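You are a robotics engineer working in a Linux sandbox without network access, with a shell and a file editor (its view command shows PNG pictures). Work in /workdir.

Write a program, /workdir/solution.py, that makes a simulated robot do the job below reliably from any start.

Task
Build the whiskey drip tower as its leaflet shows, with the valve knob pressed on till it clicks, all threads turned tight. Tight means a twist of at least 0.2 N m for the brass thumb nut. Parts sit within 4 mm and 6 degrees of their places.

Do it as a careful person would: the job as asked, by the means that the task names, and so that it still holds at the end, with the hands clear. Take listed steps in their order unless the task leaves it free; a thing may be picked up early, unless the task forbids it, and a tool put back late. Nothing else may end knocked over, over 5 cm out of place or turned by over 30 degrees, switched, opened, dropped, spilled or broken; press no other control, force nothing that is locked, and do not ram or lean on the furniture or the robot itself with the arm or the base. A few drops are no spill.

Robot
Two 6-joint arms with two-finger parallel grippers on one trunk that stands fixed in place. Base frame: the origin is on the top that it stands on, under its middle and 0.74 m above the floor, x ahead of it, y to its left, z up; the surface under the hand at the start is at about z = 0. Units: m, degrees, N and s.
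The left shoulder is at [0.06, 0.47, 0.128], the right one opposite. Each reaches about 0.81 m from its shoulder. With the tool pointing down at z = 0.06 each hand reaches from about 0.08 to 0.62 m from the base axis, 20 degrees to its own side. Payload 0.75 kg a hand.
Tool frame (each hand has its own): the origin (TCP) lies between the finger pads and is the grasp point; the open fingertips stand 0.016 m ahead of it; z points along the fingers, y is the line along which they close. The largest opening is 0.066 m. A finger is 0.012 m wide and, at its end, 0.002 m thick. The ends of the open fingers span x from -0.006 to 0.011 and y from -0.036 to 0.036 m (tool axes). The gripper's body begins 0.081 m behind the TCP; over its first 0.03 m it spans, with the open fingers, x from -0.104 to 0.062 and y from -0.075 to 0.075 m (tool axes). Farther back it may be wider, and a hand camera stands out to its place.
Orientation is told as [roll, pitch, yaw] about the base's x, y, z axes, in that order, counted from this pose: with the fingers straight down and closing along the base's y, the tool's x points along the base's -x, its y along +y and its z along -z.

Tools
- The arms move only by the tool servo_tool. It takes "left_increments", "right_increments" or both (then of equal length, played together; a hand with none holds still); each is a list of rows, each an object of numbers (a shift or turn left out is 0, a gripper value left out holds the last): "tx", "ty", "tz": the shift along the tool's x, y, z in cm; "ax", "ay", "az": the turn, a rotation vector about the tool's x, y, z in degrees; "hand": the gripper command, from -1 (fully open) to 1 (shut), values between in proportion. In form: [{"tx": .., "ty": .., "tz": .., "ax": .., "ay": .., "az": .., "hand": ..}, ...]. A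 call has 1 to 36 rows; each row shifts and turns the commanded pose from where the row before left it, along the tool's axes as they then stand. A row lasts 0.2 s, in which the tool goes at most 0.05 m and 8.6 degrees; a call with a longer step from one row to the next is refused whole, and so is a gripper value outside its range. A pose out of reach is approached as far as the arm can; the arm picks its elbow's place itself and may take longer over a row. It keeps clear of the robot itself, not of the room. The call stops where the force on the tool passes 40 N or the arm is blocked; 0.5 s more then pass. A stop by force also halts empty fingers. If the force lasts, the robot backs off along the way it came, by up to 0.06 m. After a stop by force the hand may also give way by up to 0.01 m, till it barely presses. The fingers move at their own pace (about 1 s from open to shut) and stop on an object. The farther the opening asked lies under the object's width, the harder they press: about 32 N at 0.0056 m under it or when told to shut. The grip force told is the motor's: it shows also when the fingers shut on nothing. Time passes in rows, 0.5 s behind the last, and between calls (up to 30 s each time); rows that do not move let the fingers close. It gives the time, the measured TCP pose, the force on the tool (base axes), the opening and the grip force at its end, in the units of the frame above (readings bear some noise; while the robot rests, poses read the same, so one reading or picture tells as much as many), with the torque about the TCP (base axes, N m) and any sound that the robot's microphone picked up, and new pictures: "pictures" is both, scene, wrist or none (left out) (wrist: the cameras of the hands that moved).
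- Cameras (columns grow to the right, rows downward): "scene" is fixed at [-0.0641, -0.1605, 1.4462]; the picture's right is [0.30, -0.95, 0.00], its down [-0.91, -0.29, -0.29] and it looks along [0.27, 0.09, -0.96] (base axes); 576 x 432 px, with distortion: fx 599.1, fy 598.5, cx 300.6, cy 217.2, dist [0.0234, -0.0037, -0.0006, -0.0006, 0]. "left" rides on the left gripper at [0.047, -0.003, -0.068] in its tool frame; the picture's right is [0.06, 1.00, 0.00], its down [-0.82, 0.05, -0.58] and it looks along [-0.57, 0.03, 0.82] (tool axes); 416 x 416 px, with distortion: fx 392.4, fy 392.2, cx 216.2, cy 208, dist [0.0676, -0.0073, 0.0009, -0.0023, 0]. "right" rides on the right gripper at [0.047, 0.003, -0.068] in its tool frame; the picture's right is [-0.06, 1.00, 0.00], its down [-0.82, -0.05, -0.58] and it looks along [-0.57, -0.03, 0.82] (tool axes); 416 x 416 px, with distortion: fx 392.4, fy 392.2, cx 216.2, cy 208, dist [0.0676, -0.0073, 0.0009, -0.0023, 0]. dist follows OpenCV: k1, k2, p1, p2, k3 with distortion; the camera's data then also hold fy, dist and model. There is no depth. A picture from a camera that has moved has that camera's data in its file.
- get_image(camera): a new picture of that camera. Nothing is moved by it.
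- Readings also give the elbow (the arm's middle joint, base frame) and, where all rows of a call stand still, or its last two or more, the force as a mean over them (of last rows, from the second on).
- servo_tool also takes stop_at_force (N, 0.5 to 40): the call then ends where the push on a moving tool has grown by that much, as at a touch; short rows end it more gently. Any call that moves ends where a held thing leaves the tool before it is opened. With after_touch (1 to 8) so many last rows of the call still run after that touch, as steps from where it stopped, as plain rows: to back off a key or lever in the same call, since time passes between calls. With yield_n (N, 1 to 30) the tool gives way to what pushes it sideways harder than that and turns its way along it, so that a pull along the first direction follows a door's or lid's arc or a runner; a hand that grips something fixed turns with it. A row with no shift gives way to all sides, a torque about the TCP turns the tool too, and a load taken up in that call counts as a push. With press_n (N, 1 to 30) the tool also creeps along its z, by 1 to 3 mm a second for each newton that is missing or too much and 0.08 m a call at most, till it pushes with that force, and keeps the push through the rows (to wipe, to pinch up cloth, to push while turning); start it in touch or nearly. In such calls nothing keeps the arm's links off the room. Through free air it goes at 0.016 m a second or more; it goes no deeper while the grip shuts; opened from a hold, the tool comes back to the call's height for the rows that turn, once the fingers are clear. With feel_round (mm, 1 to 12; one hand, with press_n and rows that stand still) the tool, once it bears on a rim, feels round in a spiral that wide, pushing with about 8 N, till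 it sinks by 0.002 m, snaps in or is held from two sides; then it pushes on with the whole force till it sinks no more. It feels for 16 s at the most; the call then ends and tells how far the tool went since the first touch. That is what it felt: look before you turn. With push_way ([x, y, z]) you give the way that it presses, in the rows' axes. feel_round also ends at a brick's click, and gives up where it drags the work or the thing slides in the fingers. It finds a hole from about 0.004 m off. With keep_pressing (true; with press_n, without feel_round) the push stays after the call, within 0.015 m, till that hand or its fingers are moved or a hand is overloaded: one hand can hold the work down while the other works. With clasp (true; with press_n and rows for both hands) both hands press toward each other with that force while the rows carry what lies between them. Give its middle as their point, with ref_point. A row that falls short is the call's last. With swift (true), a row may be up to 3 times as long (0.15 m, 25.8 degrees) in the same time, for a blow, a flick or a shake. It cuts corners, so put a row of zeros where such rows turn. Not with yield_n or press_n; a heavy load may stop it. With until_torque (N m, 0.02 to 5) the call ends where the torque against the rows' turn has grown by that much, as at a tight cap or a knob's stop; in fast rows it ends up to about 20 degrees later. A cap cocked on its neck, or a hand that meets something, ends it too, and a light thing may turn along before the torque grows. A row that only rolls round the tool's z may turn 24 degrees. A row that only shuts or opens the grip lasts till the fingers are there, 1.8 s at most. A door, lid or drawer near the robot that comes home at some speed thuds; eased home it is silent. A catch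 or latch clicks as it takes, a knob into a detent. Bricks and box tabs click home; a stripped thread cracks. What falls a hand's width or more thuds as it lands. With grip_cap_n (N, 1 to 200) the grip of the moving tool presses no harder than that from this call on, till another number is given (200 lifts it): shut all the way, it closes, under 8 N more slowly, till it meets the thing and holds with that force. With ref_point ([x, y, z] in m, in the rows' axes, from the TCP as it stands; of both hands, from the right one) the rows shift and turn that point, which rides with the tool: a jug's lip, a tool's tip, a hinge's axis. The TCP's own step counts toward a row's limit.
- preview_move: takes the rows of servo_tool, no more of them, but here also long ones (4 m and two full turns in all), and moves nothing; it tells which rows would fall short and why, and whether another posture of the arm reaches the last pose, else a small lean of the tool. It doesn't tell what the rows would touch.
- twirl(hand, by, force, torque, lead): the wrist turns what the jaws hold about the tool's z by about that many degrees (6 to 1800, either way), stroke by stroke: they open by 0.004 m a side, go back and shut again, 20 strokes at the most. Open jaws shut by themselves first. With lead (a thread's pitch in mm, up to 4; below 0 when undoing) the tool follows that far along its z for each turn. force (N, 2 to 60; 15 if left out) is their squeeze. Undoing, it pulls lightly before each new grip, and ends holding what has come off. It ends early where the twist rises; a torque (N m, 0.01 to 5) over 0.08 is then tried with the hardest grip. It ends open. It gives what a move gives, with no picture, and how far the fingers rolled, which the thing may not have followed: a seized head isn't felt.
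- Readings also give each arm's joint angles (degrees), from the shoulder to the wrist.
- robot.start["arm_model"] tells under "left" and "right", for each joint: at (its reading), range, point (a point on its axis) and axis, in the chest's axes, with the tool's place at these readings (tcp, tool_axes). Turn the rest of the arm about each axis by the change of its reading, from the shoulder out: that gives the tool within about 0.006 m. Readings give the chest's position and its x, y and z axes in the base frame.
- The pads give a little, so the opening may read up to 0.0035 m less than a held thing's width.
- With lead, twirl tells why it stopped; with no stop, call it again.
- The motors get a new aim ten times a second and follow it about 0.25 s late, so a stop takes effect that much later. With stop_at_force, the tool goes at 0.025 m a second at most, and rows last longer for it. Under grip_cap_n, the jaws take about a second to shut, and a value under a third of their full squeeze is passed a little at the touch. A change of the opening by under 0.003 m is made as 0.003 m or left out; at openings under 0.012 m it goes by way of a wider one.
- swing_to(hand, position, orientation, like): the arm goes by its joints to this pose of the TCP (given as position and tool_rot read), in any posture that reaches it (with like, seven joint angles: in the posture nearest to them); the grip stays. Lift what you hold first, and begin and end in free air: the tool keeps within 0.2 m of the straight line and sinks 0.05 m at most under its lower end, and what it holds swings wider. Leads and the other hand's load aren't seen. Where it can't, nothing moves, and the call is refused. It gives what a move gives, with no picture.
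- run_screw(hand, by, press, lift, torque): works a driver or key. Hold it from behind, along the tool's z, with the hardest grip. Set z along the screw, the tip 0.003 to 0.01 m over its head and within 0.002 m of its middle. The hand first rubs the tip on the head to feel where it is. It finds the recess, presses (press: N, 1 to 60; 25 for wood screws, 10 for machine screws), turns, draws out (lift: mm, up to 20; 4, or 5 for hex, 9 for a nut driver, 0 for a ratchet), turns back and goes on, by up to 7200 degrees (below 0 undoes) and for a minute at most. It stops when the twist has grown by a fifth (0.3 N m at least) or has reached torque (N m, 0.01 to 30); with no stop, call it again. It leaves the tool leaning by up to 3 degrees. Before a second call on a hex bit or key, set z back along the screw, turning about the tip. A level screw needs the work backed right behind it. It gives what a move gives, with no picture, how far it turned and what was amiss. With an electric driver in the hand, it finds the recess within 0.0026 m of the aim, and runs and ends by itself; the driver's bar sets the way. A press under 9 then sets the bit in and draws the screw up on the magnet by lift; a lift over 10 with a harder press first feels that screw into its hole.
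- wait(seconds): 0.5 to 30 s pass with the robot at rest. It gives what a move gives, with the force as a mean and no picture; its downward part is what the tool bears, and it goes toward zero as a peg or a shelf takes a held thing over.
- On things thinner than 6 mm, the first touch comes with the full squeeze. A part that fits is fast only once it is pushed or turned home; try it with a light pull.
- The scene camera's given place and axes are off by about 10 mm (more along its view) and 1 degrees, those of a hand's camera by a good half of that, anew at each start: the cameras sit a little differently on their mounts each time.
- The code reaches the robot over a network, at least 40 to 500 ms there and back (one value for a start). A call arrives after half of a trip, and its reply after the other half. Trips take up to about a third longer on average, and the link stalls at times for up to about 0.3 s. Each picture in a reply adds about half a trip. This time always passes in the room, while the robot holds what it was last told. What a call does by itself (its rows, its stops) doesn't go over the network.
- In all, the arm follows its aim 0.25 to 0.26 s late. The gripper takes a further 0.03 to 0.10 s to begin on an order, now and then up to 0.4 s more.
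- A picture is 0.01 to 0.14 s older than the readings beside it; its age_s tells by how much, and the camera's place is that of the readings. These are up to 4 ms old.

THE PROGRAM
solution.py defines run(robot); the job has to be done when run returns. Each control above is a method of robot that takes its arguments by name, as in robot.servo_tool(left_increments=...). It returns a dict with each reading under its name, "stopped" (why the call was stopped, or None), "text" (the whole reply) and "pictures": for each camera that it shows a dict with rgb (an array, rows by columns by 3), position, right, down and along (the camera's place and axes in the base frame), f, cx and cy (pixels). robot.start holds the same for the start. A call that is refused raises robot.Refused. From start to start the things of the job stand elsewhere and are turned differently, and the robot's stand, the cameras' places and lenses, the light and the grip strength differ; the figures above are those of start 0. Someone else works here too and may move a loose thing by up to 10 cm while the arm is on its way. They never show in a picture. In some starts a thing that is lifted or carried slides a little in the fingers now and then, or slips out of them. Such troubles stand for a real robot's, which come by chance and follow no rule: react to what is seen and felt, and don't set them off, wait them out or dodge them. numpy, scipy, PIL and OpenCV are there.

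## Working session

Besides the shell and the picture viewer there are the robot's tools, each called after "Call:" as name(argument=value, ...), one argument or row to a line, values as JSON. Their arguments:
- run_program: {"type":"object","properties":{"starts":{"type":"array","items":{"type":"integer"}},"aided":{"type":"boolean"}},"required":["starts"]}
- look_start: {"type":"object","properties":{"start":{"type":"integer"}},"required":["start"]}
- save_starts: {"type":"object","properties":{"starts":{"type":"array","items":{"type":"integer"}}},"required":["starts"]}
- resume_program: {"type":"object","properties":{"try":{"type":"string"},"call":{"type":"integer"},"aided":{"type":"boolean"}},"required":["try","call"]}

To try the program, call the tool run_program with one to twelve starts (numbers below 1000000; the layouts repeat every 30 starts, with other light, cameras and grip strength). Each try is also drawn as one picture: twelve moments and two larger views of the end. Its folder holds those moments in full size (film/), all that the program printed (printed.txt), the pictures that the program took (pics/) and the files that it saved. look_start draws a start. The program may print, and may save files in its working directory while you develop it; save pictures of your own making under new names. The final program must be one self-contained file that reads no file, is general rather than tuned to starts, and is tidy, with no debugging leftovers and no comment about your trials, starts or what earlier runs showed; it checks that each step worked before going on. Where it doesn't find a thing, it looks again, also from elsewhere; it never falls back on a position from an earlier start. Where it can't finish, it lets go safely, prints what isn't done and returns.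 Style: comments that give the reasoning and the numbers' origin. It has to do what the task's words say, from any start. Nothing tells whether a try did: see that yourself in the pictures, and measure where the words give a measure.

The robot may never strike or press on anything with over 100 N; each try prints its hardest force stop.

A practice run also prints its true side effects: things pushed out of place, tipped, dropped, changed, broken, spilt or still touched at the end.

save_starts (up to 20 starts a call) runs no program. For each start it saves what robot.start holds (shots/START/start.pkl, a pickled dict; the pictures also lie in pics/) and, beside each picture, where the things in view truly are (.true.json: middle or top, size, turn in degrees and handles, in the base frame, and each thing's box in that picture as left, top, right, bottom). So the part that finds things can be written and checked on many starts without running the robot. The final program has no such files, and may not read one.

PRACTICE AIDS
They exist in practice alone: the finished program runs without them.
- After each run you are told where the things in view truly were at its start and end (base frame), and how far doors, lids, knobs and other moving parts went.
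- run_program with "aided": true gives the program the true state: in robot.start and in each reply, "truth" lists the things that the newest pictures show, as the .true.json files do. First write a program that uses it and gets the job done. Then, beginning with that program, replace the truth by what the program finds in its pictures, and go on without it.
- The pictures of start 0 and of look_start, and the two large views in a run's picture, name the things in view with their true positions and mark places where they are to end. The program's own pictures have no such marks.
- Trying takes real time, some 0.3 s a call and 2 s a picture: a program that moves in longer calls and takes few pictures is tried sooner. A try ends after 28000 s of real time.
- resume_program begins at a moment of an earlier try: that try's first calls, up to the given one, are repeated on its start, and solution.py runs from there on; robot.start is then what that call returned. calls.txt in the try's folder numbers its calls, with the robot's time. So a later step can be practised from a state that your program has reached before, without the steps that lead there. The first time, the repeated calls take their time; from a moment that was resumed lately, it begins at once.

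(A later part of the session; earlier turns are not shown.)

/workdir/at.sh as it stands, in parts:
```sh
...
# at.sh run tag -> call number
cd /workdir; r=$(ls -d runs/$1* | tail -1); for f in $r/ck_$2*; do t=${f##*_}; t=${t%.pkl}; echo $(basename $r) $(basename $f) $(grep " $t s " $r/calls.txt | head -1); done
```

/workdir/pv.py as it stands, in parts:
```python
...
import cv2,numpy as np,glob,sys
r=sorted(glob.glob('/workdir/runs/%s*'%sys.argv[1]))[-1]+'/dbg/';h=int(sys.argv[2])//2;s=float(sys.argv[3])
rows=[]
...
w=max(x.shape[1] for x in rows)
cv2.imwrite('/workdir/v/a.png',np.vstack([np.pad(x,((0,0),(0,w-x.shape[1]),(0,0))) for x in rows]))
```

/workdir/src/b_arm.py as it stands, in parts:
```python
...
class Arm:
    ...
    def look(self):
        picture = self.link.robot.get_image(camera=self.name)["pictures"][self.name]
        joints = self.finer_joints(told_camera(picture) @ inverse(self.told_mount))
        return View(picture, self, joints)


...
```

View /workdir/v/b.png

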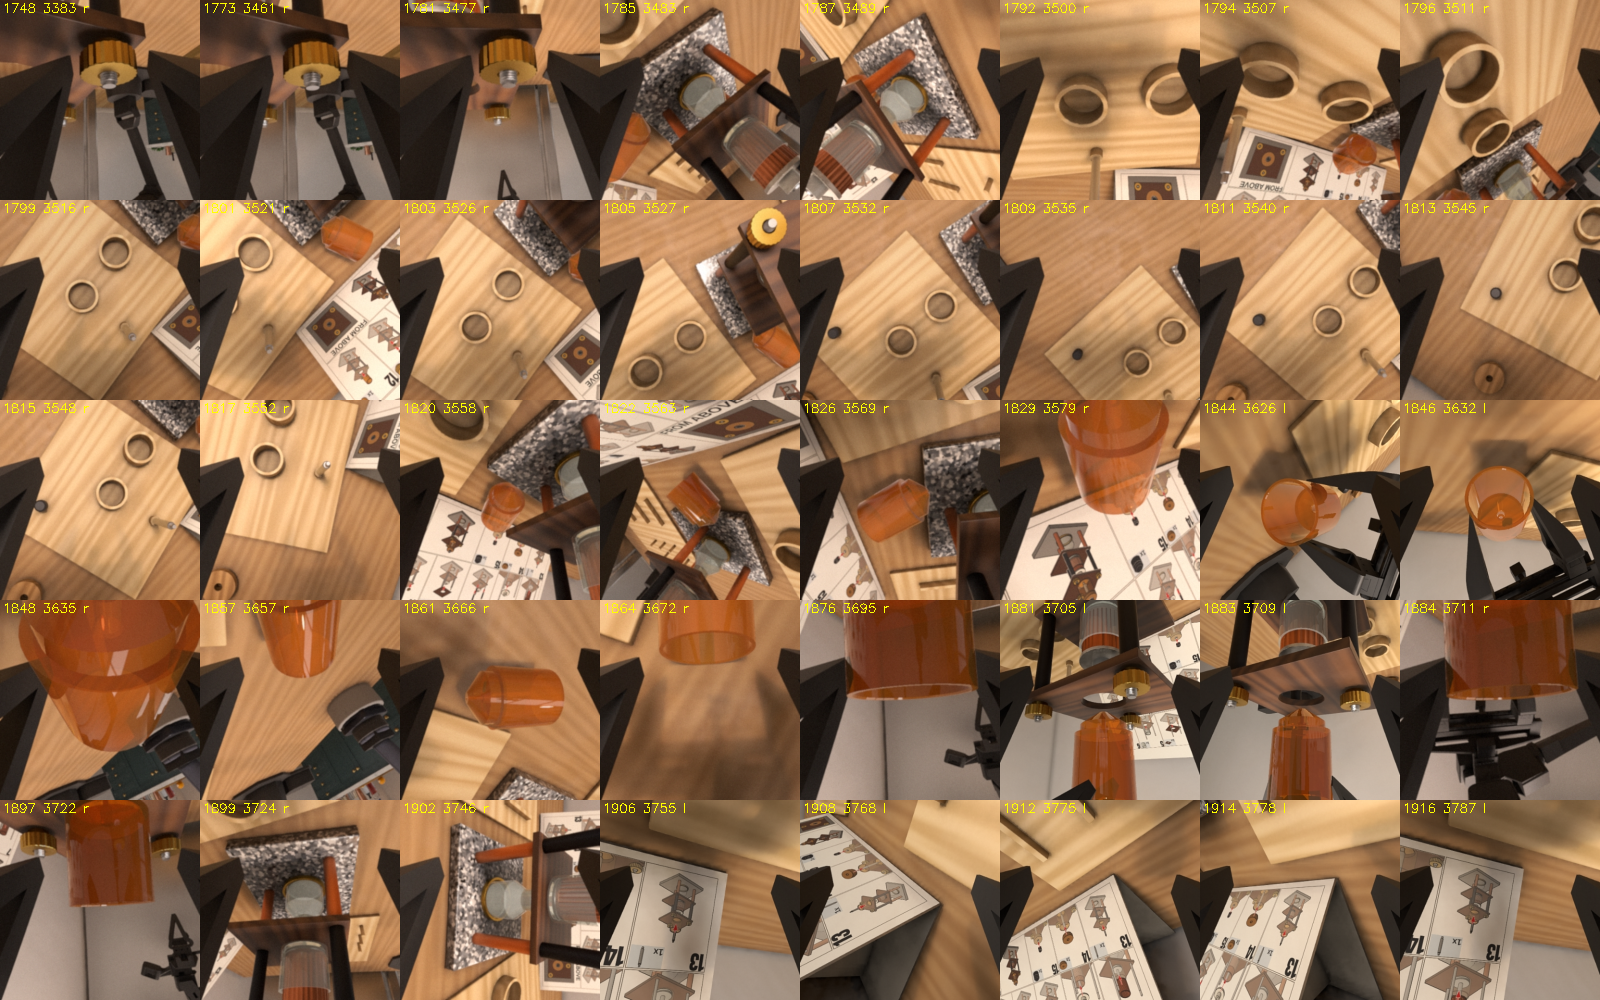

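```bash
cd /workdir && cat > sheet.py <<'EOF'
# sheet.py run t0 t1 [size] [cols]: the program's own pictures between two robot times
import sys,glob,cv2,numpy as np,os
r=sorted(glob.glob('/workdir/runs/%s*'%sys.argv[1]))[-1];t0,t1=map(float,sys.argv[2:4]);s=int(sys.argv[4]) if len(sys.argv)>4 else 208;cols=int(sys.argv[5]) if len(sys.argv)>5 else 8
calls=[(int(l.split()[0]),float(l.split()[1])) for l in open(r+'/calls.txt') if 'get_image' in l]
fs=sorted(glob.glob(r+'/pics/*.png'),key=lambda f:int(os.path.basename(f).split('_')[0]))
print(len(calls),len(fs))
ims=[]
for f,(n,t) in zip(fs[-len(calls):],calls):
    if t0<=t<=t1:
        im=cv2.resize(cv2.imread(f),(s,s),interpolation=cv2.INTER_AREA);cv2.putText(im,'c%d %.0fs %s'%(n,t,os.path.basename(f)[:-4]),(2,12),0,.38,(0,255,255),1);ims.append(im)
ims+=[ims[0]*0]*(-len(ims)%cols)
cv2.imwrite('/workdir/v/a.png',np.vstack([np.hstack(ims[i:i+cols]) for i in range(0,len(ims),cols)]));print(len(ims))
EOF
python3 sheet.py 052_start213 1200 1480 200 8; sed -n 640,690p runs/052_start213/calls.txt | tr '\n' ';'
```

```text
503 506
40
640 1289.7 s servo_tool;641 1289.8 s get_image;642 1291.9 s servo_tool;643 1292.0 s get_image;644 1293.7 s servo_tool;645 1293.8 s get_image;646 1295.7 s servo_tool;647 1295.8 s get_image;648 1297.5 s servo_tool;649 1297.6 s get_image;650 1300.1 s servo_tool;651 1300.2 s get_image;652 1302.1 s servo_tool;653 1302.2 s get_image;654 1303.9 s servo_tool;655 1304.1 s get_image;656 1310.8 s servo_tool;657 1330.3 s servo_tool;658 1330.4 s get_image;659 1333.1 s servo_tool;660 1333.2 s get_image;661 1336.7 s servo_tool;662 1337.8 s servo_tool;663 1340.9 s servo_tool;664 1341.0 s get_image;665 1341.9 s servo_tool;666 1345.0 s servo_tool;667 1345.1 s get_image;668 1346.2 s servo_tool;669 1348.4 s servo_tool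;670 1349.6 s servo_tool;671 1351.2 s wait;672 1353.0 s servo_tool;673 1356.9 s servo_tool;674 1360.3 s servo_tool;675 1360.4 s get_image;676 1364.7 s servo_tool;677 1364.8 s get_image;678 1370.2 s servo_tool;679 1371.3 s servo_tool;680 1374.3 s servo_tool;681 1374.4 s get_image;682 1375.3 s servo_tool;683 1382.4 s servo_tool;684 1382.5 s get_image;685 1383.6 s servo_tool;686 1385.8 s servo_tool;687 1388.0 s servo_tool;688 1389.8 s servo_tool;689 1391.5 s servo_tool;690 1392.9 s servo_tool;
```

View /workdir/v/a.png

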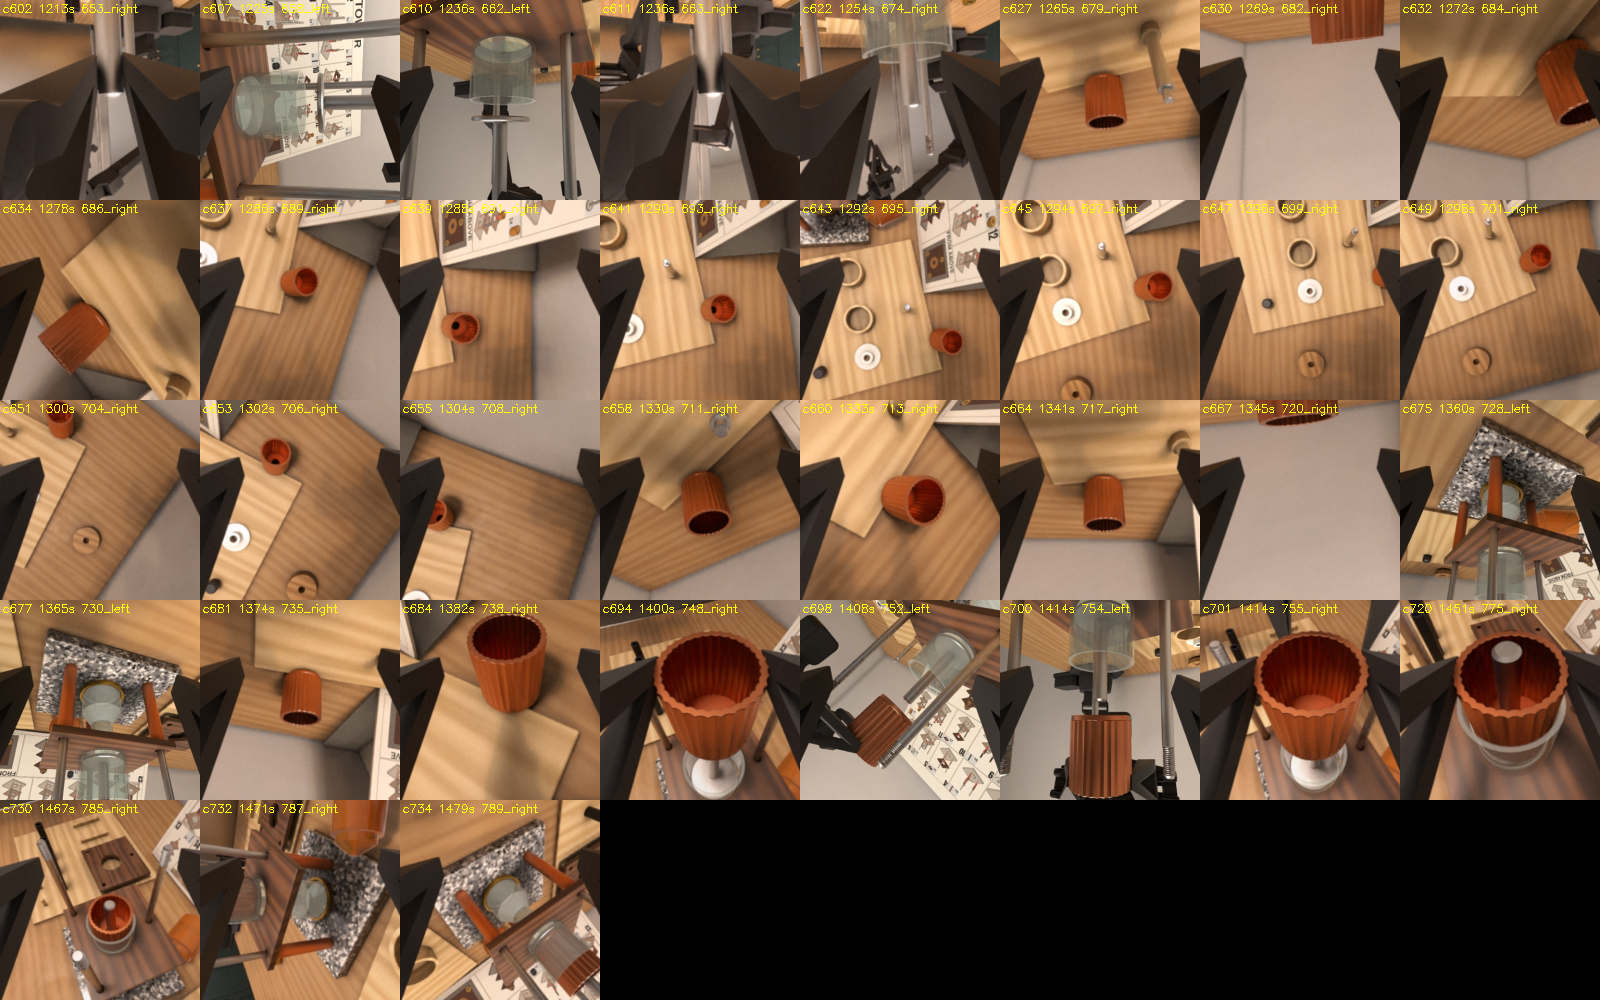

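```bash
cd /workdir && python3 sheet.py 052_start225 3140 3300 200 8; sed -n 1620,1660p runs/052_start225/calls.txt | tr '\n' ';'
```

```text
513 516
24
1620 3175.8 s servo_tool;1621 3178.1 s servo_tool;1622 3180.5 s servo_tool;1623 3183.0 s servo_tool;1624 3185.2 s servo_tool;1625 3186.8 s servo_tool;1626 3188.3 s servo_tool;1627 3189.3 s servo_tool;1628 3191.1 s servo_tool;1629 3191.3 s get_image;1630 3193.2 s servo_tool;1631 3201.1 s servo_tool;1632 3202.3 s servo_tool;1633 3203.9 s servo_tool;1634 3206.5 s servo_tool;1635 3206.6 s get_image;1636 3208.1 s servo_tool;1637 3211.8 s servo_tool;1638 3211.9 s get_image;1639 3213.0 s servo_tool;1640 3215.2 s servo_tool;1641 3217.6 s servo_tool;1642 3219.3 s servo_tool;1643 3220.6 s servo_tool;1644 3222.0 s servo_tool;1645 3223.6 s servo_tool;1646 3227.3 s servo_tool;1647 3228.8 s servo_tool;1648 3230.5 s wait;1649 3232.3 s servo_tool;1650 3236.4 s servo_tool;1651 3240.3 s servo_tool;1652 3240.4 s get_image;1653 3246.6 s servo_tool;1654 3247.0 s get_image;1655 3250.4 s servo_tool;1656 3250.6 s get_image;1657 3254.6 s servo_tool;1658 3254.7 s get_image;1659 3256.9 s servo_tool;1660 3257.0 s get_image;
```

View /workdir/v/a.png

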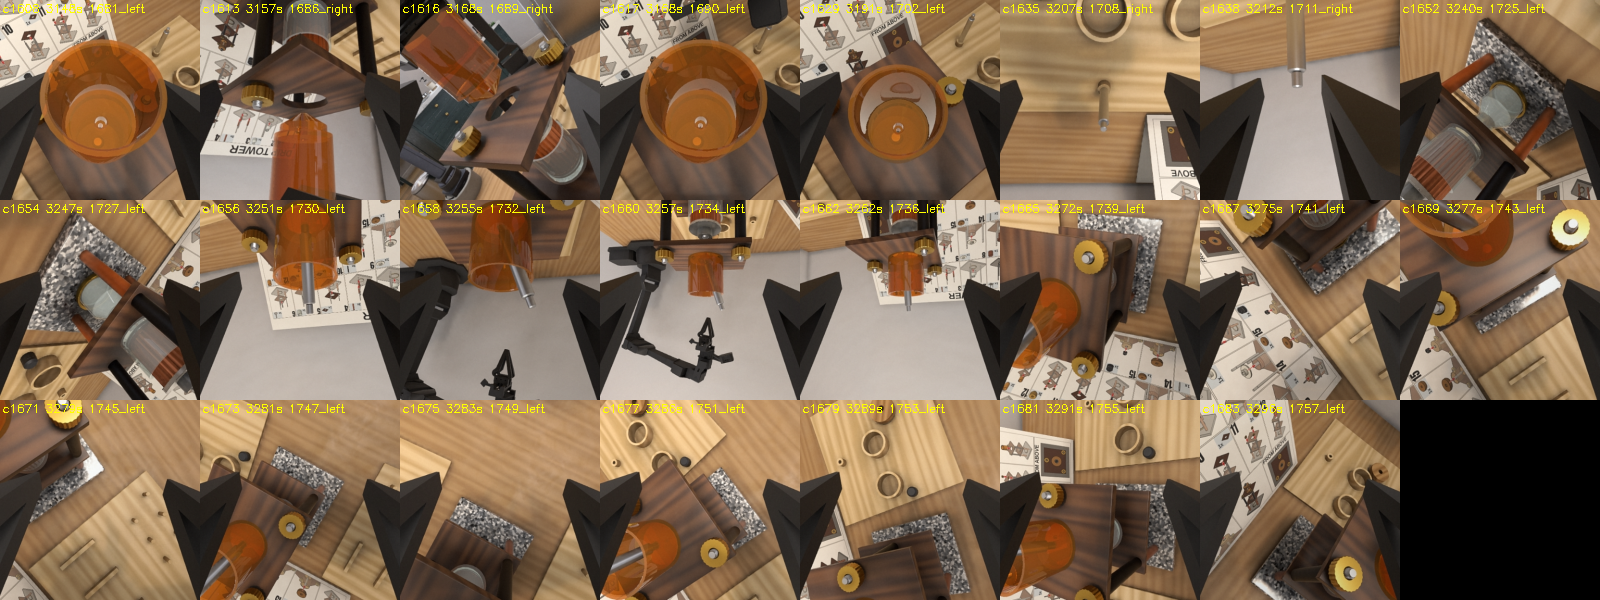

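```bash
cd /workdir && sed -n 70,400p src/j_find.py; cat src/i_fit.py
```

```text
        aspect = np.round(np.arccos(np.clip(sight[:, 2], -1, 1)) / (10 * DEG)).astype(int)
        edges, ways, inner, outer, size = (column[aspect] for column in outlines(shape))
        ahead, *pixels = (view.project(points @ facing + middles)
                          for points in (edges + MM * ways, edges, inner, outer))
        kind = np.round(np.arctan2(*(ahead - pixels[0]).T[::-1]).T * 8 / math.pi).astype(int) % 8
        shifts = np.round((view.project(middles[0] + TILE_SHIFTS) - view.project(middles[0])) / 2).astype(int)
        for k, (maps, layer, weight) in enumerate([(view.edge_maps, kind, 1)] + [(view.shade_map(shape), 0, size)] * 2):
            clear = view.clear_at(pixels[k])
            column, row = np.moveaxis(np.round(pixels[k] / 2).astype(int) + MAP_RIM, -1, 0)
            spots = np.where(clear, (layer * maps.shape[-2] + row) * maps.shape[-1] + column, 0)
            hits = maps.take(spots[..., None] + shifts @ (1, maps.shape[-1]), mode="clip").sum(1, np.int16)
            sums[k] += (weight * hits.T).T / 100
            counts[k] += clear.sum(1, keepdims=True)
    # The added counts, each nearly a view's worth, hold down a match of which little shows.
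    on_edges, within, around = sums / (counts + np.array([60, 15, 0.1])[:, None, None])
    return on_edges + 0.5 * np.maximum(within - around, 0)


def showing(shape, pose, views):
    """The views in which what lies at a pose has the shape's shade; in the others it is hidden, or not there."""
    inner, right, glaring = carry(pose, shape.core), [], []
    for view in views:
        pixels = view.project(inner)
        pixels = pixels[view.clear_at(pixels)]
        if len(pixels):
            shade = np.median(view.shades(sample(view.soft, pixels[None])[0]), 0)
            if ((shade > shape.shade[0]) & (shade < shape.shade[1])).all():
                right.append(view)
            elif shape in (NUT, BASKET) and shade[0] > 0.3:
                glaring.append(view)
    # From straight above, flat metal mirrors the lamps and shows white.
    return right and right + glaring


def overlap(thing, others):
    """Whether a thing (with a shape and a pose) cannot be where it is said to be, since one of the others is there."""
    def nested(other):
        return {thing.shape, other.shape} in NESTING and max(tilt_of(thing.pose), tilt_of(other.pose)) < 20 * DEG

    return any((distances(carry(a.pose, a.shape.core), b.shape.solids(b.pose)) < 0).mean() > 0.15
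               for other in others if not nested(other) for a, b in ((thing, other), (other, thing)))


def best_match(shape, tipped, centre, views):
    """The score and the pose of the best way of lying on a tile."""
    rotations, heights = rests(shape, tipped)
    scores = tile_scores(shape, tipped, centre, views)
    rest, shift = np.unravel_index(scores.argmax(), scores.shape)
    middle = centre + TILE_SHIFTS[shift] + heights[rest] * UP
    return scores.max(), frame(middle, rotations[rest]) @ frame(-shape.middle)


def other_lies(shape, pose, all_ways):
    """Poses that a round part could be mistaken for. A squat one looks much alike from all sides; one that has tipped
    over, end for end, and the streaks of glare along it pass for its outline."""
    pivot, rotations, starts = shape.widest[1], [], []
    if tilt_of(pose) > 20 * DEG:
        nudges = np.random.default_rng(0).normal(size=(12, 6)) * (4 * MM, 4 * MM, 8 * MM, 9 * DEG, 9 * DEG, 0)
        starts = [pose @ frame(pivot) @ nudge(six) @ frame(rotation=turn(0, flip)) @ frame(-pivot)
                  for six in [np.zeros(6), *nudges] for flip in ((0,) if shape in SPACERS else (0, math.pi))]
    if shape in STUBBY:
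        rotations += [np.eye(3), turn(0, math.pi)]
    if shape in STUBBY and all_ways or shape not in SLENDER and starts:
        rotations += [turn(2, way * DEG) @ turn(1, tilt * DEG) for way in range(0, 360, 30) for tilt in (30, 60, 90)]
    return starts + [frame(carry(pose, pivot), rotation) @ frame(-pivot) for rotation in rotations]


def best_lie(shape, pose, views, shift, hiding=(), rounds=1):
    """Fits a shape, starting from a pose and then, round by round, from those that it could be mistaken for."""
    twist = (8 if len(views) > 1 else 2) * DEG if shape.round else (DEG, DEG, 4 * DEG)

    def tried(start, blur):
        return fit([Guess(shape, start, shift, twist, hiding=hiding)], views, blur)[0]

    def merit(guess):
        # A way of lying that accounts for more edges is the likelier one, unless it reaches into the table.
        sunk = max(-carry(guess.pose, shape.skin)[:, 2].min() - 2 * MM, 0)
        return guess.score + 0.4 * math.log(guess.hits + 1) - 0.02 * sunk / MM + 0.03 * (tilt_of(guess.pose) < 20 * DEG)

    best = tried(pose, (0, 2, 1.2, 0.8))
    for _ in range(rounds * shape.round):
        others = [tried(start, (0, 2, 1.2)) for start in other_lies(shape, best.pose, best.score < 0.7)]
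        others = [tried(other.pose, (2, 1.2, 0.8)) for other in sorted(others, key=merit)[-6:]]
        other = max(others, key=merit, default=best)
        if merit(other) < merit(best) + 0.01:
            break
        best = other
    return best


def sightings(shape, tipped, tiles, views, known, count):
    """Fitted guesses at the places that look most like a shape; `tiles` are (centre, views)."""
    # A deck is slow to try in all its turns, so only where the dark wood is.
    matches = [(*best_match(shape, tipped, centre, near), centre) for centre, near in tiles
               if shape.round or len(showing(shape, frame(centre + 0.01 * UP), near)) > 1]
    guesses, tried = [], []
    for score, pose, centre in sorted(matches, key=lambda match: -match[0])[:100]:
        middle = carry(pose, shape.middle)
        if len(guesses) == count or score < 0.14:
            break
        near = views_of(views, middle, 8)
        shown = showing(shape, pose, near)[:6]
        if len(shown) < max(2, len(near) / 3) or any(length(middle - other) < 0.012 for other in tried):
            continue
        score, pose = best_match(shape, tipped, np.r_[middle[:2], centre[2]], shown)
        middle = carry(pose, shape.middle)
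        if all(length(middle - other) > 0.012 for other in tried) and not overlap(Part(shape, pose), known):
            guesses.append(best_lie(shape, pose, shown, 3 * MM))
            guesses[-1].score = (2 * guesses[-1].quality(shown) + score) / 3
        tried.append(middle)
    return guesses


def tipped_over(part):
    return part.shape.round and tilt_of(part.pose) > 25 * DEG


def settled(shape, pose):
    """A part that is the same from both ends is taken as top up, and one that is all but upright as upright."""
    if shape in SPACERS and pose[2, 2] < -0.3:
        pose = pose @ shape.overturned
    if tilt_of(pose) < 2.5 * DEG + 0.6 * MM / max(shape.radius, shape.height / 2):
        middle = carry(pose, shape.middle)
        pose = frame(middle, upright_to(pose[:3, 2]).T) @ frame(-middle) @ pose
    return pose


def resting_places(room, low=BENCH_LOW, high=BENCH_HIGH):
    """Tile centres over a piece of the table, and over the plates that lie or stand there."""
    centres = np.array([(x, y, TRAY_TOP / 2) for x in np.arange(low[0], high[0], TILE)
                        for y in np.arange(low[1], high[1], TILE)])
    if any(part.shape is TRAY for part in room.parts):
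        centres[:, 2] = np.interp(room.off_trays(centres), (-0.02, 0.02), (TRAY_TOP, 0))
    levels = [centres[distances(centres + 0.01 * UP, room.fixed[1:]) > 0]]
    for part in room.known():
        if not part.shape.round:
            local = carry(inverse(part.pose), levels[0])[:, :2]
            over = ((local > part.shape.plate[0, :2] - 0.01) & (local < part.shape.plate[1, :2] + 0.01)).all(1)
            levels.append(levels[0][over] * (1, 1, 0) + (part.pose[2, 3] + part.shape.plate[1, 2]) * UP)
    return np.vstack(levels)


def tiles_in(views, centres):
    tiles = [(centre, views_of(views, centre + 0.025 * UP, 5)) for centre in centres]
    return [tile for tile in tiles if len(tile[1]) > 1]


def find_standing(shapes, tiles, views, known):
    """The parts that plainly stand on the tiles, clear of the known ones."""
    missing, found = list(shapes), []
    guesses = [guess for shape in dict.fromkeys(shapes)
               for guess in sightings(shape, False, tiles, views, known, shapes.count(shape) + 3)]
    for guess in sorted(guesses, key=lambda guess: -guess.score):
        if guess.shape in missing and guess.score > 0.5 and not overlap(guess, known + found):
            missing.remove(guess.shape)
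            found.append(Part(guess.shape, settled(guess.shape, guess.pose)))
            say('   found', guess.shape.name, guess.pose[:3, 3] / MM, 'tilt %.0f score %.2f' % (tilt_of(guess.pose) / DEG, guess.score)) #D
    return found


def likeliest(shape, tiles, views, known):
    """Guesses at where a part stands, leans or lies, clear of the known ones; the best first."""
    guesses = [guess for tipped in (False, True)[:1 + shape.round]
               for guess in sightings(shape, tipped, tiles, views, known, 5)]
    return sorted((guess for guess in guesses if guess.score > 0.33 and not overlap(guess, known)),
                  key=lambda guess: -guess.score)


def find_foot(views, slab):
    """The foot's pose, from the slab's outline; of its four turns only one has the rods in their places."""
    half, pitch = 0.2, 1.5 * MM
    hits, looks = np.sum([granite_in(view, slab, half, pitch) for view in views], 0)
    granite = cv2.morphologyEx((hits > 0.5 * looks).astype(np.uint8), cv2.MORPH_CLOSE, np.ones((7, 7)))
    granite = cv2.morphologyEx(granite, cv2.MORPH_OPEN, cv2.getStructuringElement(cv2.MORPH_ELLIPSE, (31, 31)))
    outlines_found = cv2.findContours(granite, cv2.RETR_EXTERNAL, cv2.CHAIN_APPROX_NONE)[0]
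    if not outlines_found:
        raise Trouble("the foot's slab does not show")
    middle, _, angle = cv2.minAreaRect(max(outlines_found, key=cv2.contourArea))
    middle = np.r_[slab[:2] - half + pitch * np.array(middle), 0]
    turns = [fit([Guess(FOOT, frame(middle, turn(2, (angle + more) * DEG)) @ frame(-FOOT.plate.mean(0) * (1, 1, 0)),
                        (5 * MM, 5 * MM, 0.1 * MM), (0.05 * DEG, 0.05 * DEG, 3 * DEG))], views[::3], (5, 3, 1.5))[0]
             for more in (0, 90, 180, 270)]
    best = max(turns, key=lambda guess: guess.score)
    best = fit([Guess(FOOT, best.pose, (2 * MM, 2 * MM, 0.01 * MM), (0.01 * DEG, 0.01 * DEG, DEG))], views,
               (3, 1.5, 0.8))[0]
    if best.score < 0.55:
        raise Trouble("the foot does not look as it should")
    return Part(FOOT, best.pose)


def find_leaflet(views):
    """Obstacles for the leaflet, a pale A3 sheet that leans back by 30 degrees, its stand and the wall behind."""
    centre, half, pitch = np.array([0.55, 0.0]), 0.45, 3 * MM
    hits = looks = 0
    for view in views:
        top, seen = view.from_above(centre, 0, half, pitch)
        top = np.log(top.astype(np.float32) + 20) - view.wood
        hits, looks = hits + (seen & (top[..., 0] - top[..., 2] < -0.2) & (top.mean(-1) > 0.05)), looks + seen
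    pale = (hits / np.maximum(looks, 1)).astype(np.float32)
    # Its lower edge: pale for a strip behind it, not so before it and beside it.
    pattern = np.full((160, 16), -1.0, np.float32)
    pattern[10:150, 6:] = 1
    match = cv2.filter2D(pale, -1, pattern, anchor=(6, 80))[:, :int((0.66 - centre[0] + half) / pitch)]
    row, column = np.unravel_index(match.argmax(), match.shape)
    corner = frame((*(centre - half + pitch * np.array([column, row])), 0))
    return [block(corner @ frame(rotation=turn(1, 30 * DEG)), (-0.006, -0.218, -0.02), (0.06, 0.218, 0.305)),
            block(corner, (0.05, -0.218, 0), (0.3, 0.218, 0.08)), block(corner, (0.195, -1, -1), (1, 1, 2))]


def find_trays(views, parts):
    """The two trays with the ring stands, and obstacles for the rails and pegs; all may be hidden by the parts.

    The decks lie side by side on rails at the far end of one tray, and the spacers stand on its pegs. On the other,
    the valve rod's holder is fixed 0.1 m behind the middle, one ring stand in the middle and one 0.1 m to its left.
    """
    def tray_near(pose):
        guess = Guess(TRAY, pose, (6 * MM, 6 * MM, 0.01 * MM), (0.01 * DEG, 0.01 * DEG, 2 * DEG))
        return Part(TRAY, fit([guess], views, (0, 3, 1.5))[0].pose)

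    found = [tray_near(frame((part.pose[0, 3] - 0.1, part.pose[1, 3], 0))) for part in parts if part.shape is HOLDER]
    found += [Part(STAND, tray.pose @ frame((0, left, TRAY_TOP))) for tray in found for left in (0, 0.1)]
    decks, pegs = [part.pose for part in parts if part.shape is DECK], []
    if len(decks) == 2:
        middle = (decks[0][:3, 3] + decks[1][:3, 3]) / 2 * (1, 1, 0)
        found.append(tray_near(frame(middle, decks[0][:3, :3]) @ frame((0, -0.06, 0))))
        tray = found[-1].pose
        pegs += [block(tray, (x - 0.004, 0.02, 0), (x + 0.004, 0.1, DECK_REST)) for x in (-0.112, -0.04, 0.04, 0.112)]
        pegs += [drum(tray @ frame((x + 0.05 * k, y, 0)), 0.004, 0, 0.03)
                 for x, y in ((0.015, -0.115), (-0.01, -0.065)) for k in range(3)]
    return found, pegs


# ---------------------------------------------------------------- fitting shapes to pictures

class Guess:
    """A shape about where it is thought to be, for `fit` to improve.

    It may be off by `shift` along `axes` and by `twist` about them (one number or three each). `hiding` are
    solids that may stand before it, and `focus` (a point and a radius) picks out the piece that matters.
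    """

    def __init__(self, shape, pose, shift, twist, axes=np.eye(3), hiding=(), focus=None):
        self.shape, self.pose, self.hiding, self.focus = shape, pose, hiding, focus
        self.pivot = shape.middle if focus is None else carry(inverse(pose), focus[0])
        self.firmness = linalg.block_diag(*(axes / np.square(size) @ axes.T for size in (shift, twist)))
        self.score = 0.0    # from 0 to 1, how much of its edges was found
        self.hits = 0.0     # and how many edge points that makes

    def profiles(self, view, reach):
        """For each edge point in a view: the contrast across it out to `reach` pixels, how it moves with the pose,
        and its weight."""
        points, ways, direct = self.shape.edges(carry(inverse(self.pose), view.eye))
        points, ways = carry(self.pose, points), ways @ self.pose[:3, :3].T
        pixels = view.project(points)
        keep = view.shows(points)
        if self.focus:
            keep &= length(points - self.focus[0]) < self.focus[1]
        if self.hiding and keep.any():
            sight = np.arange(2, 130, 4)[:, None, None] * MM * unit(view.eye - points[keep])
            keep[keep] = (distances(points[keep] + sight, self.hiding) > 0).all(0)
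        points, ways, direct, pixels = points[keep], ways[keep], direct[keep], pixels[keep]
        if len(points) < 6:
            return None
        along = unit(view.project(points + MM * ways) - pixels)
        across = along[:, ::-1] * (1, -1)
        slope = ((view.project(points + 1e-4 * np.eye(3)[:, None]) - pixels) * across).sum(-1).T / 1e-4
        slope = np.c_[slope, np.cross(points - carry(self.pose, self.pivot), slope)]
        grid = pixels[:, None] + across[:, None] * np.arange(-reach - 0.5, reach + 1, 0.5)[:, None]
        strip = sum(sample(view.soft, grid + step * along[:, None]) for step in (-1.5, 0, 1.5)) / 3
        return length(strip[:, 2:] - strip[:, :-2]), slope, np.where(direct, 1.0, 0.4)

    def quality(self, views):
        """A sterner score, which also asks how much the edges stand out from what is next to them. On granite or wood
        grain there is some edge everywhere, but under a fifth of them stand out."""
        shares = [np.zeros(5)]
        for contrast, _, weight in filter(None, (self.profiles(view, 12) for view in views)):
            peaks = ndimage.maximum_filter1d(contrast, 5, axis=1)
            ratio = peaks[:, peaks.shape[1] // 2] / (np.median(peaks, 1) + 0.2 * EDGE_FLOOR)
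            shares.append(np.interp(ratio[weight == 1], (1.3, 2.7), (0, 1)))
        relief = np.concatenate(shares).mean()
        return min((self.score + relief) / 2, 1.4 * relief)

    def shows(self, share, views=None):
        """Whether it has a share of the score of a part that is there. Given the views, the sterner score counts."""
        return (self.quality(views) if views else self.score) > share * self.shape.crisp


def best_shifts(contrast, slope, weight, firmness, firsts):
    """Tries whole grids of shifts, three numbers at a time, so that a fit does not settle on the nearest wrong edge."""
    peaks = np.where(contrast >= ndimage.maximum_filter1d(contrast, 5, axis=1), contrast, 0) ** 2
    peaks = ndimage.gaussian_filter1d(peaks / (peaks + 4 * EDGE_FLOOR ** 2), 2.4, axis=1)
    merit = np.log(0.08 + peaks).astype(np.float32)
    merit[:, [0, -1]] = merit.mean(1, keepdims=True)
    grid = np.array(list(itertools.product(np.linspace(-2.4, 2.4, 11), repeat=3)))
    grid = grid[length(grid) < 2.7]
    step = np.zeros(len(firmness))
    for first in firsts:
        own = slice(first, first + 3)
        tries = grid @ np.linalg.cholesky(np.linalg.inv(firmness[own, own])).T
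        rows = np.flatnonzero(slope[:, own].any(1))
        step[own] = 0
        if len(rows) and abs(tries).max() > 0.5 * MM:
            columns = np.round(2 * (slope[rows] @ step + tries @ slope[rows, own].T)).astype(int) + merit.shape[1] // 2
            gain = merit[rows, np.clip(columns, 0, merit.shape[1] - 1)] @ weight[rows]
            step[own] = tries[np.argmax(gain - length(grid) ** 2)]
    return step


def fit(guesses, views, blur=(0, 2.0, 1.2, 0.8), slack=None):
    """Moves shapes until their edges lie on those in the pictures.

    The edges are blurred by each of `blur` in turn (pixels; 0 stands for a search over the whole range).
    `slack` tells for each view how far its camera may be off; what all shapes in a view are off by is then
    put down to the camera, so that their places relative to each other come out right.
    """
    views = [copy.copy(view.prepared()) for view in views]
    slack = np.full(len(views), 1e-5) if slack is None else np.maximum(slack, 1e-5)
    firmness = linalg.block_diag(*(guess.firmness for guess in guesses), np.diag(np.repeat(slack, 3) ** -2.0))
    moved, first_view = np.zeros(len(firmness)), 6 * len(guesses)
    for width in blur:
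        reach = int(2.5 * width + 2) if width else 24
        found = []
        for (i, guess), (j, view) in itertools.product(enumerate(guesses), enumerate(views)):
            profiles = guess.profiles(view, reach)
            if profiles:
                contrast, own, weight = profiles
                slope = np.zeros((len(own), len(moved)))
                slope[:, 6 * i:6 * i + 6] = own
                slope[:, first_view + 3 * j:first_view + 3 * j + 3] = -own[:, :3]
                found.append((contrast, slope, weight, np.full(len(own), i)))
        if not found:
            return guesses
        contrast, slope, weight, owner = (np.concatenate(column) for column in zip(*found))
        offsets = np.arange(-reach, reach + 0.1, 0.5)
        # Each point shares one vote among the edges near it; a flat strip casts next to none.
        votes = contrast ** 2 / ((contrast ** 2).sum(1, keepdims=True) + 2 * EDGE_FLOOR ** 2 * reach ** 0.5)
        step = np.zeros(len(moved))
        if not width:
            step = best_shifts(contrast, slope, weight, firmness,
                               [*range(first_view, len(moved), 3), *range(0, first_view, 6)] * 2)
        for _ in range(6 if width else 0):
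            miss = offsets - (slope @ step)[:, None]
            share = votes * np.exp(-0.5 * (miss / width) ** 2)
            trust = weight / (share.sum(1) + 0.1) / (4 * width ** 2)
            step += 1.5 * np.linalg.solve((slope.T * (trust * share.sum(1))) @ slope + firmness,
                                          slope.T @ (trust * (share * miss).sum(1)) - firmness @ (moved + step))
        moved += step
        for guess, own in zip(guesses, step[:first_view].reshape(-1, 6)):
            pivot = carry(guess.pose, guess.pivot)
            guess.pose = frame(pivot) @ nudge(own) @ frame(-pivot) @ guess.pose
        for view, shift in zip(views, step[first_view:].reshape(-1, 3)):
            view.pose = frame(shift) @ view.pose
    on_edge = np.where(abs(offsets - (slope @ step)[:, None]) <= 1, contrast, 0).max(1)
    sharp = weight * np.clip(on_edge / EDGE_FLOOR - 0.5, 0, 1) * (on_edge / (contrast.max(1) + 1e-6)) ** 2
    for i, guess in enumerate(guesses):
        guess.hits = float(sharp[owner == i].sum())
        guess.score = guess.hits / float(weight[owner == i].sum() + 10)
    fit.views = views #D
    return guesses
```

```bash
cd /workdir && cat src/k_survey.py
```

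```text
# ---------------------------------------------------------------- getting to know the bench

ROD_TIP = 0.25
TALLEST_LOOSE = 0.125       # a long spacer on its tray, and a little more


class Bench:
    """The arms, what they know of the bench, and how they look at it."""

    def __init__(self, robot):
        self.link = Link(robot)
        self.arms = [Arm(self.link, name) for name in ("left", "right")]
        self.room = Room(self.arms)
        self.foot = None
        self.shaken = False     # whether the tower may have been pushed since it was last found
        self.marks = []     # the slab's speckles in some views: places in the foot's axes, and descriptors
        self.finds = collections.defaultdict(list)      # for each shape, where searches have found one

    def other(self, arm):
        return self.arms[arm is self.arms[0]]

    def nearer_arm(self, point):
        """The arm that is nearer to a point, unless it holds something."""
        return min(self.arms, key=lambda arm: (arm.load is not None, length(arm.shoulder - point)))

    def park(self, arm):
        """High over the arm's own end of the table, out of the other one's way."""
        home = arm.joints_for(frame((0.33, -0.41 * arm.side, 0.33), leaning(math.pi, -10 * DEG)))
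        if abs(arm.joints - home).max() > 4 * DEG:
            self.room.travel(arm, home)

    def rise(self, arm):
        """The hands start lower than the rods' tips, so they go straight up, leaning as far as the reach asks."""
        start = arm.tool
        outward = unit((start[:3, 3] - arm.shoulder) * (1, 1, 0))
        for lean in range(0, 60, 8):
            goal = frame((*start[:2, 3], 0.32), nudge(np.r_[0, 0, 0, np.cross(outward, UP) * lean * DEG])[:3, :3]
                         @ start[:3, :3])
            path = arm.straight(goal)
            if arm.in_range(path, 8 * DEG).all() and arm.in_range(path[-1]):
                arm.follow(arm.paced(path, 0.02))
                return
        raise Trouble("the %s hand cannot rise" % arm.name)

    def look_at(self, arm, target, ranges, elevations, prefer=None, **options):
        """A picture of `target` from the handiest free posture; `prefer` adds a cost to (postures, ways of looking)."""
        postures, sights = self.room.viewpoints(arm, np.asarray(target, float), ranges, elevations, **options)
        cost = 0.25 * abs(postures - arm.joints).max(1) + 0.1 * abs(postures[:, 3])
        if prefer:
            cost += prefer(postures, sights)
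        for best in np.argsort(cost)[:4]:
            try:
                self.room.travel(arm, postures[best])
            except NoWay:
                continue
            return arm.look()
        return None

    def watch(self, arm, point, without, ranges=(0.16, 0.2, 0.25), elevations=(8, 20, 35, 50)):
        """Two close pictures of a point, from ways as nearly level and as nearly square to each other as can be."""
        without = without + [part for part in self.room.parts if part.shape.glassy]
        if arm.opening < OPEN - 2 * MM:
            arm.grip(OPEN)
        postures, sights = self.room.viewpoints(arm, point, ranges, elevations, 0.026, without)
        eyes = (arm.tool_at(postures) @ arm.mount)[:, :3, 3]
        level = unit(sights * (1, 1, 0))
        cost = 1.5 * sights[:, 2] ** 2 + 5 * length(eyes - point) + 0.1 * abs(postures[:, 3])
        alike = 3 * (level @ level.T) ** 2 + 0.15 * abs(postures[:, None] - postures).max(-1, initial=0)
        ahead = (cost + alike).min(1, initial=np.inf)
        views = []
        for tries in range(min(7, len(postures))):
            best = np.argmin(cost + ahead + 0.15 * abs(postures - arm.joints).max(1))
            cost[best] = np.inf
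            try:
                # A narrow way is taken only if there is no other out of where the arm is.
                self.room.travel(arm, postures[best], MARGINS if tries > 1 and not views else MARGINS[:1])
            except NoWay:
                continue
            views.append(arm.look())
            ahead = alike[best]
            if len(views) == 2:
                break
        return views

    def overview(self, arm, spots):
        """Pictures from about 0.38 m up, as nearly straight down on each spot as the arm can get."""
        views = [self.look_at(arm, (x, y, 0.1), (0.28, 0.33), (85, 72, 60, 48), without=self.room.parts,
                              prefer=lambda _, sights: 1.5 * sights[:, 2]) for x, y in spots]
        return [view for view in views if view]

    def find_slab(self):
        """The slab's middle, to a few centimetres, since the cameras are not calibrated yet."""
        centre, half, pitch = np.array([0.38, 0.0]), 0.45, 1.5 * MM
        hits = looks = 0
        for y in (0.04, 0.26):
            for arm in self.arms:
                for view in self.overview(arm, [(x, -y * arm.side) for x in (0.44, 0.26)]):
                    granite, seen = granite_in(view, centre, half, pitch)
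                    hits, looks = hits + granite.astype(np.float32), looks + seen.astype(np.float32)
                self.park(arm)
            share = cv2.blur(hits / np.maximum(looks, 1), (100, 100))
            if share.max() > 0.5:
                rows, columns = np.nonzero(share > 0.9 * share.max())
                return np.r_[centre - half + pitch * np.array([columns.mean(), rows.mean()]), SLAB_TOP]
        raise Trouble("the foot is nowhere to be seen")

    def slab_views(self, arm, slab, count=7):
        """Views with the joints as unlike as can be, and the slab off the middle, which tells range from scale."""
        postures = np.vstack([self.room.viewpoints(arm, slab + 0.06 * turn(2, angle)[:, 0], (0.32, 0.42), (50, 68))[0]
                              for angle in np.arange(4) * math.pi / 2])
        chosen = [postures[np.argmin(length(postures - arm.joints))]]
        while len(chosen) < count:
            apart = length((postures[:, None] - np.array(chosen)) * (2, 2, 2, 1, 1, 0.7)).min(1)
            chosen.append(postures[np.argmax(apart)])
        views = []
        for joints in sorted(chosen, key=lambda joints: joints[5]):
            try:
                self.room.travel(arm, joints)
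            except NoWay:
                continue
            views.append(arm.look())
        return views

    def sweep(self, arm, shift=0.0):
        """Pictures of the arm's whole half of the table."""
        return self.overview(arm, [(x + shift, (shift - y) * arm.side) for row, y in enumerate((0.46, 0.33, 0.2, 0.06))
                                   for x in (0.14, 0.3, 0.45, 0.59)[::1 if row % 2 else -1]])

    def survey(self):
        """Calibrates both arms and finds the foot, the furniture and the parts."""
        here, room = np.eye(4), self.room
        for arm in self.arms:
            self.rise(arm)
        room.unseen = [block(here, (0.1, -0.3, 0), (0.8, 0.3, ROD_TIP + 0.01))]
        for arm in self.arms:
            self.park(arm)
        slab = self.find_slab()
        room.unseen = [block(here, (0.0, -0.38, 0), (0.8, 0.38, TALLEST_LOOSE)),
                       block(here, (0.15, -0.6, 0), (0.8, 0.6, TALLEST_LOOSE)),
                       block(here, (0.55, -0.32, 0), (0.8, 0.28, ROD_TIP + 0.02)), drum(frame(slab), 0.12, 0, ROD_TIP)]
        views = []
        for arm in self.arms:
            views += self.sweep(arm) + self.slab_views(arm, slab)
            self.park(arm)
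        for more in (10, 13, 0):
            near = [view for view in views if view.clear_at(view.project(slab))]
            used, left_over = calibrate(near, slab)
            say('calibrate', len(near), len(used), left_over / MM) #D
            if left_over < 0.25 * MM and all(sum(view.arm is arm for view in used) >= 5 for arm in self.arms):
                break
            if not more:
                raise Trouble("the cameras could not be calibrated")
            for arm in self.arms:
                views += self.slab_views(arm, slab, more)
                self.park(arm)
        for view in views:
            if view not in used:
                view.place()
        for view in views: vdump(view) #D
        self.foot = find_foot(near, slab)
        self.foot.fitted = True
        room.parts.append(self.foot)
        self.learn_slab(near)
        leaflet = find_leaflet(views)
        room.fixed[1:2] = leaflet[::-1]
        # The stands are looked for only so that they are not taken for something else.
        found = find_standing(KIT + [STAND] * 2, tiles_in(views, resting_places(room)), views, room.known())
        self.take_in([part for part in found if part.shape is not STAND])
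        # A part that was overlooked could be run into long before its turn comes.
        for shape in (collections.Counter(KIT) - collections.Counter(part.shape for part in found)).elements():
            with contextlib.suppress(Trouble):
                self.take_in([self.search(shape, views=views)])
        trays, room.pegs = find_trays(views, room.parts)
        room.parts += trays
        room.unseen = []
        say('foot', self.foot.pose[:3, 3] / MM, yaw_of(self.foot.pose) / DEG, 'trays', [(p.pose[:2, 3] / MM, round(yaw_of(p.pose) / DEG)) for p in room.parts if p.shape is TRAY], 'parts', len(room.parts)) #D

    def learn_slab(self, views):
        middle = carry(self.foot.pose, (0, 0, SLAB_TOP))
        for view in views_of(views, middle, 4):
            bearings, descriptors = speckles(view, middle)
            self.marks.append((on_slab(inverse(self.foot.pose) @ view.pose, bearings), descriptors))

    def find_tower(self, arm):
        """Finds the foot again by its speckles, with all that stands on it, in case it has been pushed."""
        middle, pairs = carry(self.foot.pose, (0, 0, SLAB_TOP)), [np.zeros((0, 4))]
        for ranges in ((0.28, 0.34), (0.42,)):
            for view in self.watch(arm, middle + 0.02 * UP, self.room.parts, ranges, (35, 50)):
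                bearings, descriptors = speckles(view, middle, 0.22)
                for places, known in self.marks:
                    found = pair_up(known, descriptors)
                    pairs.append(np.c_[places[found[:, 0]], on_slab(view.pose, bearings[found[:, 1]])])
            before, now = np.hsplit(np.vstack(pairs), 2)
            matrix, agree = cv2.estimateAffinePartial2D(before / MM, now / MM) if len(now) > 60 else (None, None)
            if matrix is not None and agree.sum() > 60:
                rotation, agree = turn(2, yaw_of(matrix)), agree.ravel() > 0
                foot = frame((*(now - before @ rotation[:2, :2].T)[agree].mean(0), self.foot.pose[2, 3]), rotation)
                moved = foot @ inverse(self.foot.pose)
                say('   tower', (foot[:3, 3] - self.foot.pose[:3, 3]) / MM, 'yaw %.2f' % (yaw_of(moved) / DEG), agree.sum()) #D
                for part in self.room.parts:
                    if part.fitted:
                        part.pose = moved @ part.pose
                self.shaken = False
                return
        raise Trouble("the foot does not show")

    def take_in(self, parts):
        for part in parts:
            if part.shape is HELD_VALVE:
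                self.room.parts += [Part(HOLDER, part.pose), Part(VALVE, part.pose @ frame((0, 0, 3 * MM)))]
            else:
                self.room.parts.append(part)

    def hiding(self, *shown):
        """What may stand between a camera and the given parts."""
        solids = [solid for part in self.room.known() if part not in shown and not part.shape.glassy
                  for solid in part.shape.solids(part.pose)]
        return solids + [solid for arm in self.arms if arm.load for solid in arm_solids(arm, arm.joints)[:6]]

    def refit(self, part, views):
        """Takes a part's pose from pictures. It has to show in the newest one, or else it has gone astray."""
        shape, hiding = part.shape, self.hiding(part)
        # One picture cannot tell the ways of lying apart.
        guess = best_lie(shape, part.pose, views, 2 * MM, hiding, rounds=0 if part.studied or len(views) < 2 else 4)
        newest = fit([Guess(shape, guess.pose, 0.7 * MM, DEG, hiding=hiding)], views[-1:], (1.2, 0.8))[0]
        say('   refit', (carry(guess.pose, shape.middle) - part.middle) / MM, 'z %.1f' % (guess.pose[2, 3] / MM), 'tilt %.1f' % (tilt_of(guess.pose) / DEG), 'score %.2f %.2f q %.2f %.2f' % (guess.score, newest.score, guess.quality(views), newest.quality(views[-1:]))) #D
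        shot('refit', views, [guess]) #D
        part.astray = not newest.shows(0.55 if shape in STUBBY or shape.glassy else 0.37, views[-1:])
        if not part.astray:
            part.pose = settled(shape, guess.pose)
            # A streak of glare along a lying part can pull the fit down into what it lies on.
            skin = carry(part.pose, shape.skin)
            sunk = (TRAY_TOP * (self.room.off_trays(skin) < -5 * MM) - skin[:, 2]).max()
            part.pose = raised(part.pose, max(sunk - 0.5 * MM, 0) * tipped_over(part))
        return guess

    def study(self, part, views=()):
        """Takes a part's pose from two more close pictures; gives how well it shows in them."""
        arm, part.studied = self.nearer_arm(part.middle), False
        views = [*views, *self.watch(arm, part.middle, [part], (0.17, 0.22, 0.3), (35, 50, 70))]
        self.park(arm)
        quality = self.refit(part, views).quality(views) if views else 0
        part.studied = not part.astray and len(views) > 1
        return 0 if part.astray else quality

    def wider_views(self, around, height, keep_out, views):
        """Adds ever more of the table to `views`, and yields the places that are worth searching each time."""
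        room, free = self.room, [arm for arm in self.arms if not arm.load]
        anywhere = [*keep_out, block(np.eye(4), (0.15, -0.6, 0), (0.8, 0.6, height))]
        if views:
            yield resting_places(room)
        for arm in sorted(free, key=lambda arm: length(arm.shoulder - around)) if around is not None else ():
            room.unseen = [*keep_out, drum(frame(around * (1, 1, 0)), 0.14, 0, height)]
            if around[1] * arm.side < 0.1:
                views += self.overview(arm, [around[:2] + reach * turn(2, angle * DEG)[:2, 0]
                                             for angle, reach in zip(range(0, 360, 36), (0.05, 0.13) * 5)])
                self.park(arm)
                yield resting_places(room, around[:2] - 0.18, around[:2] + 0.19)
        room.unseen = anywhere
        for shift in (-0.03, 0.035):
            for arm in free:
                views += self.sweep(arm, shift)
                self.park(arm)
            yield resting_places(room)

    def search(self, shape, around=None, keep_out=(), views=()):
        """Looks for a part that was moved, dropped or overlooked: first around a point, then all over the table.

        Whatever looks like it from above is studied from close by. A doubtful find is taken only if there is no better.
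        """
        room, views, unseen, doubtful = self.room, list(views), self.room.unseen, []
        if shape is VALVE and all(part.shape is not HOLDER for part in room.parts):
            shape = HELD_VALVE
        plain = 0.36 if shape.glassy else 0.62 if shape in STUBBY else 0.54
        try:
            for places in self.wider_views(around, shape.height + DECK_REST, keep_out, views):
                for guess in likeliest(shape, tiles_in(views, places), views, room.known())[:3]:
                    if any(abs(guess.pose - pose)[:3, 2:].max(0) @ (0.01, 1) < 0.008 for _, _, pose in doubtful):
                        continue
                    say('   candidate', shape.name, carry(guess.pose, shape.middle) / MM, 'tilt %.0f score %.2f' % (tilt_of(guess.pose) / DEG, guess.score)) #D
                    part = Part(shape, guess.pose)
                    room.parts.append(part)
                    try:
                        quality = self.study(part)
                    finally:
                        room.parts.remove(part)
                    # What has been found and lost at one spot again and again may be something else.
                    quality -= 0.1 * sum(length(part.middle - spot) < 5 * MM for spot in self.finds[shape])
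                    if quality > plain and not overlap(part, room.known()):
                        self.finds[shape].append(part.middle)
                        return part
                    doubtful.append((0 if overlap(part, room.known()) else quality, part, guess.pose))
        finally:
            room.unseen = unseen
            for view in views: vdump(view, 'search %s %.0f' % (shape.name, self.link.reading['t'])) #D
        quality, part, _ = max(doubtful, key=lambda find: find[0], default=(0, None, None))
        if quality < 0.55 * plain:
            raise Trouble("the %s is nowhere to be seen" % shape.name)
        self.finds[shape].append(part.middle)
        return part
```

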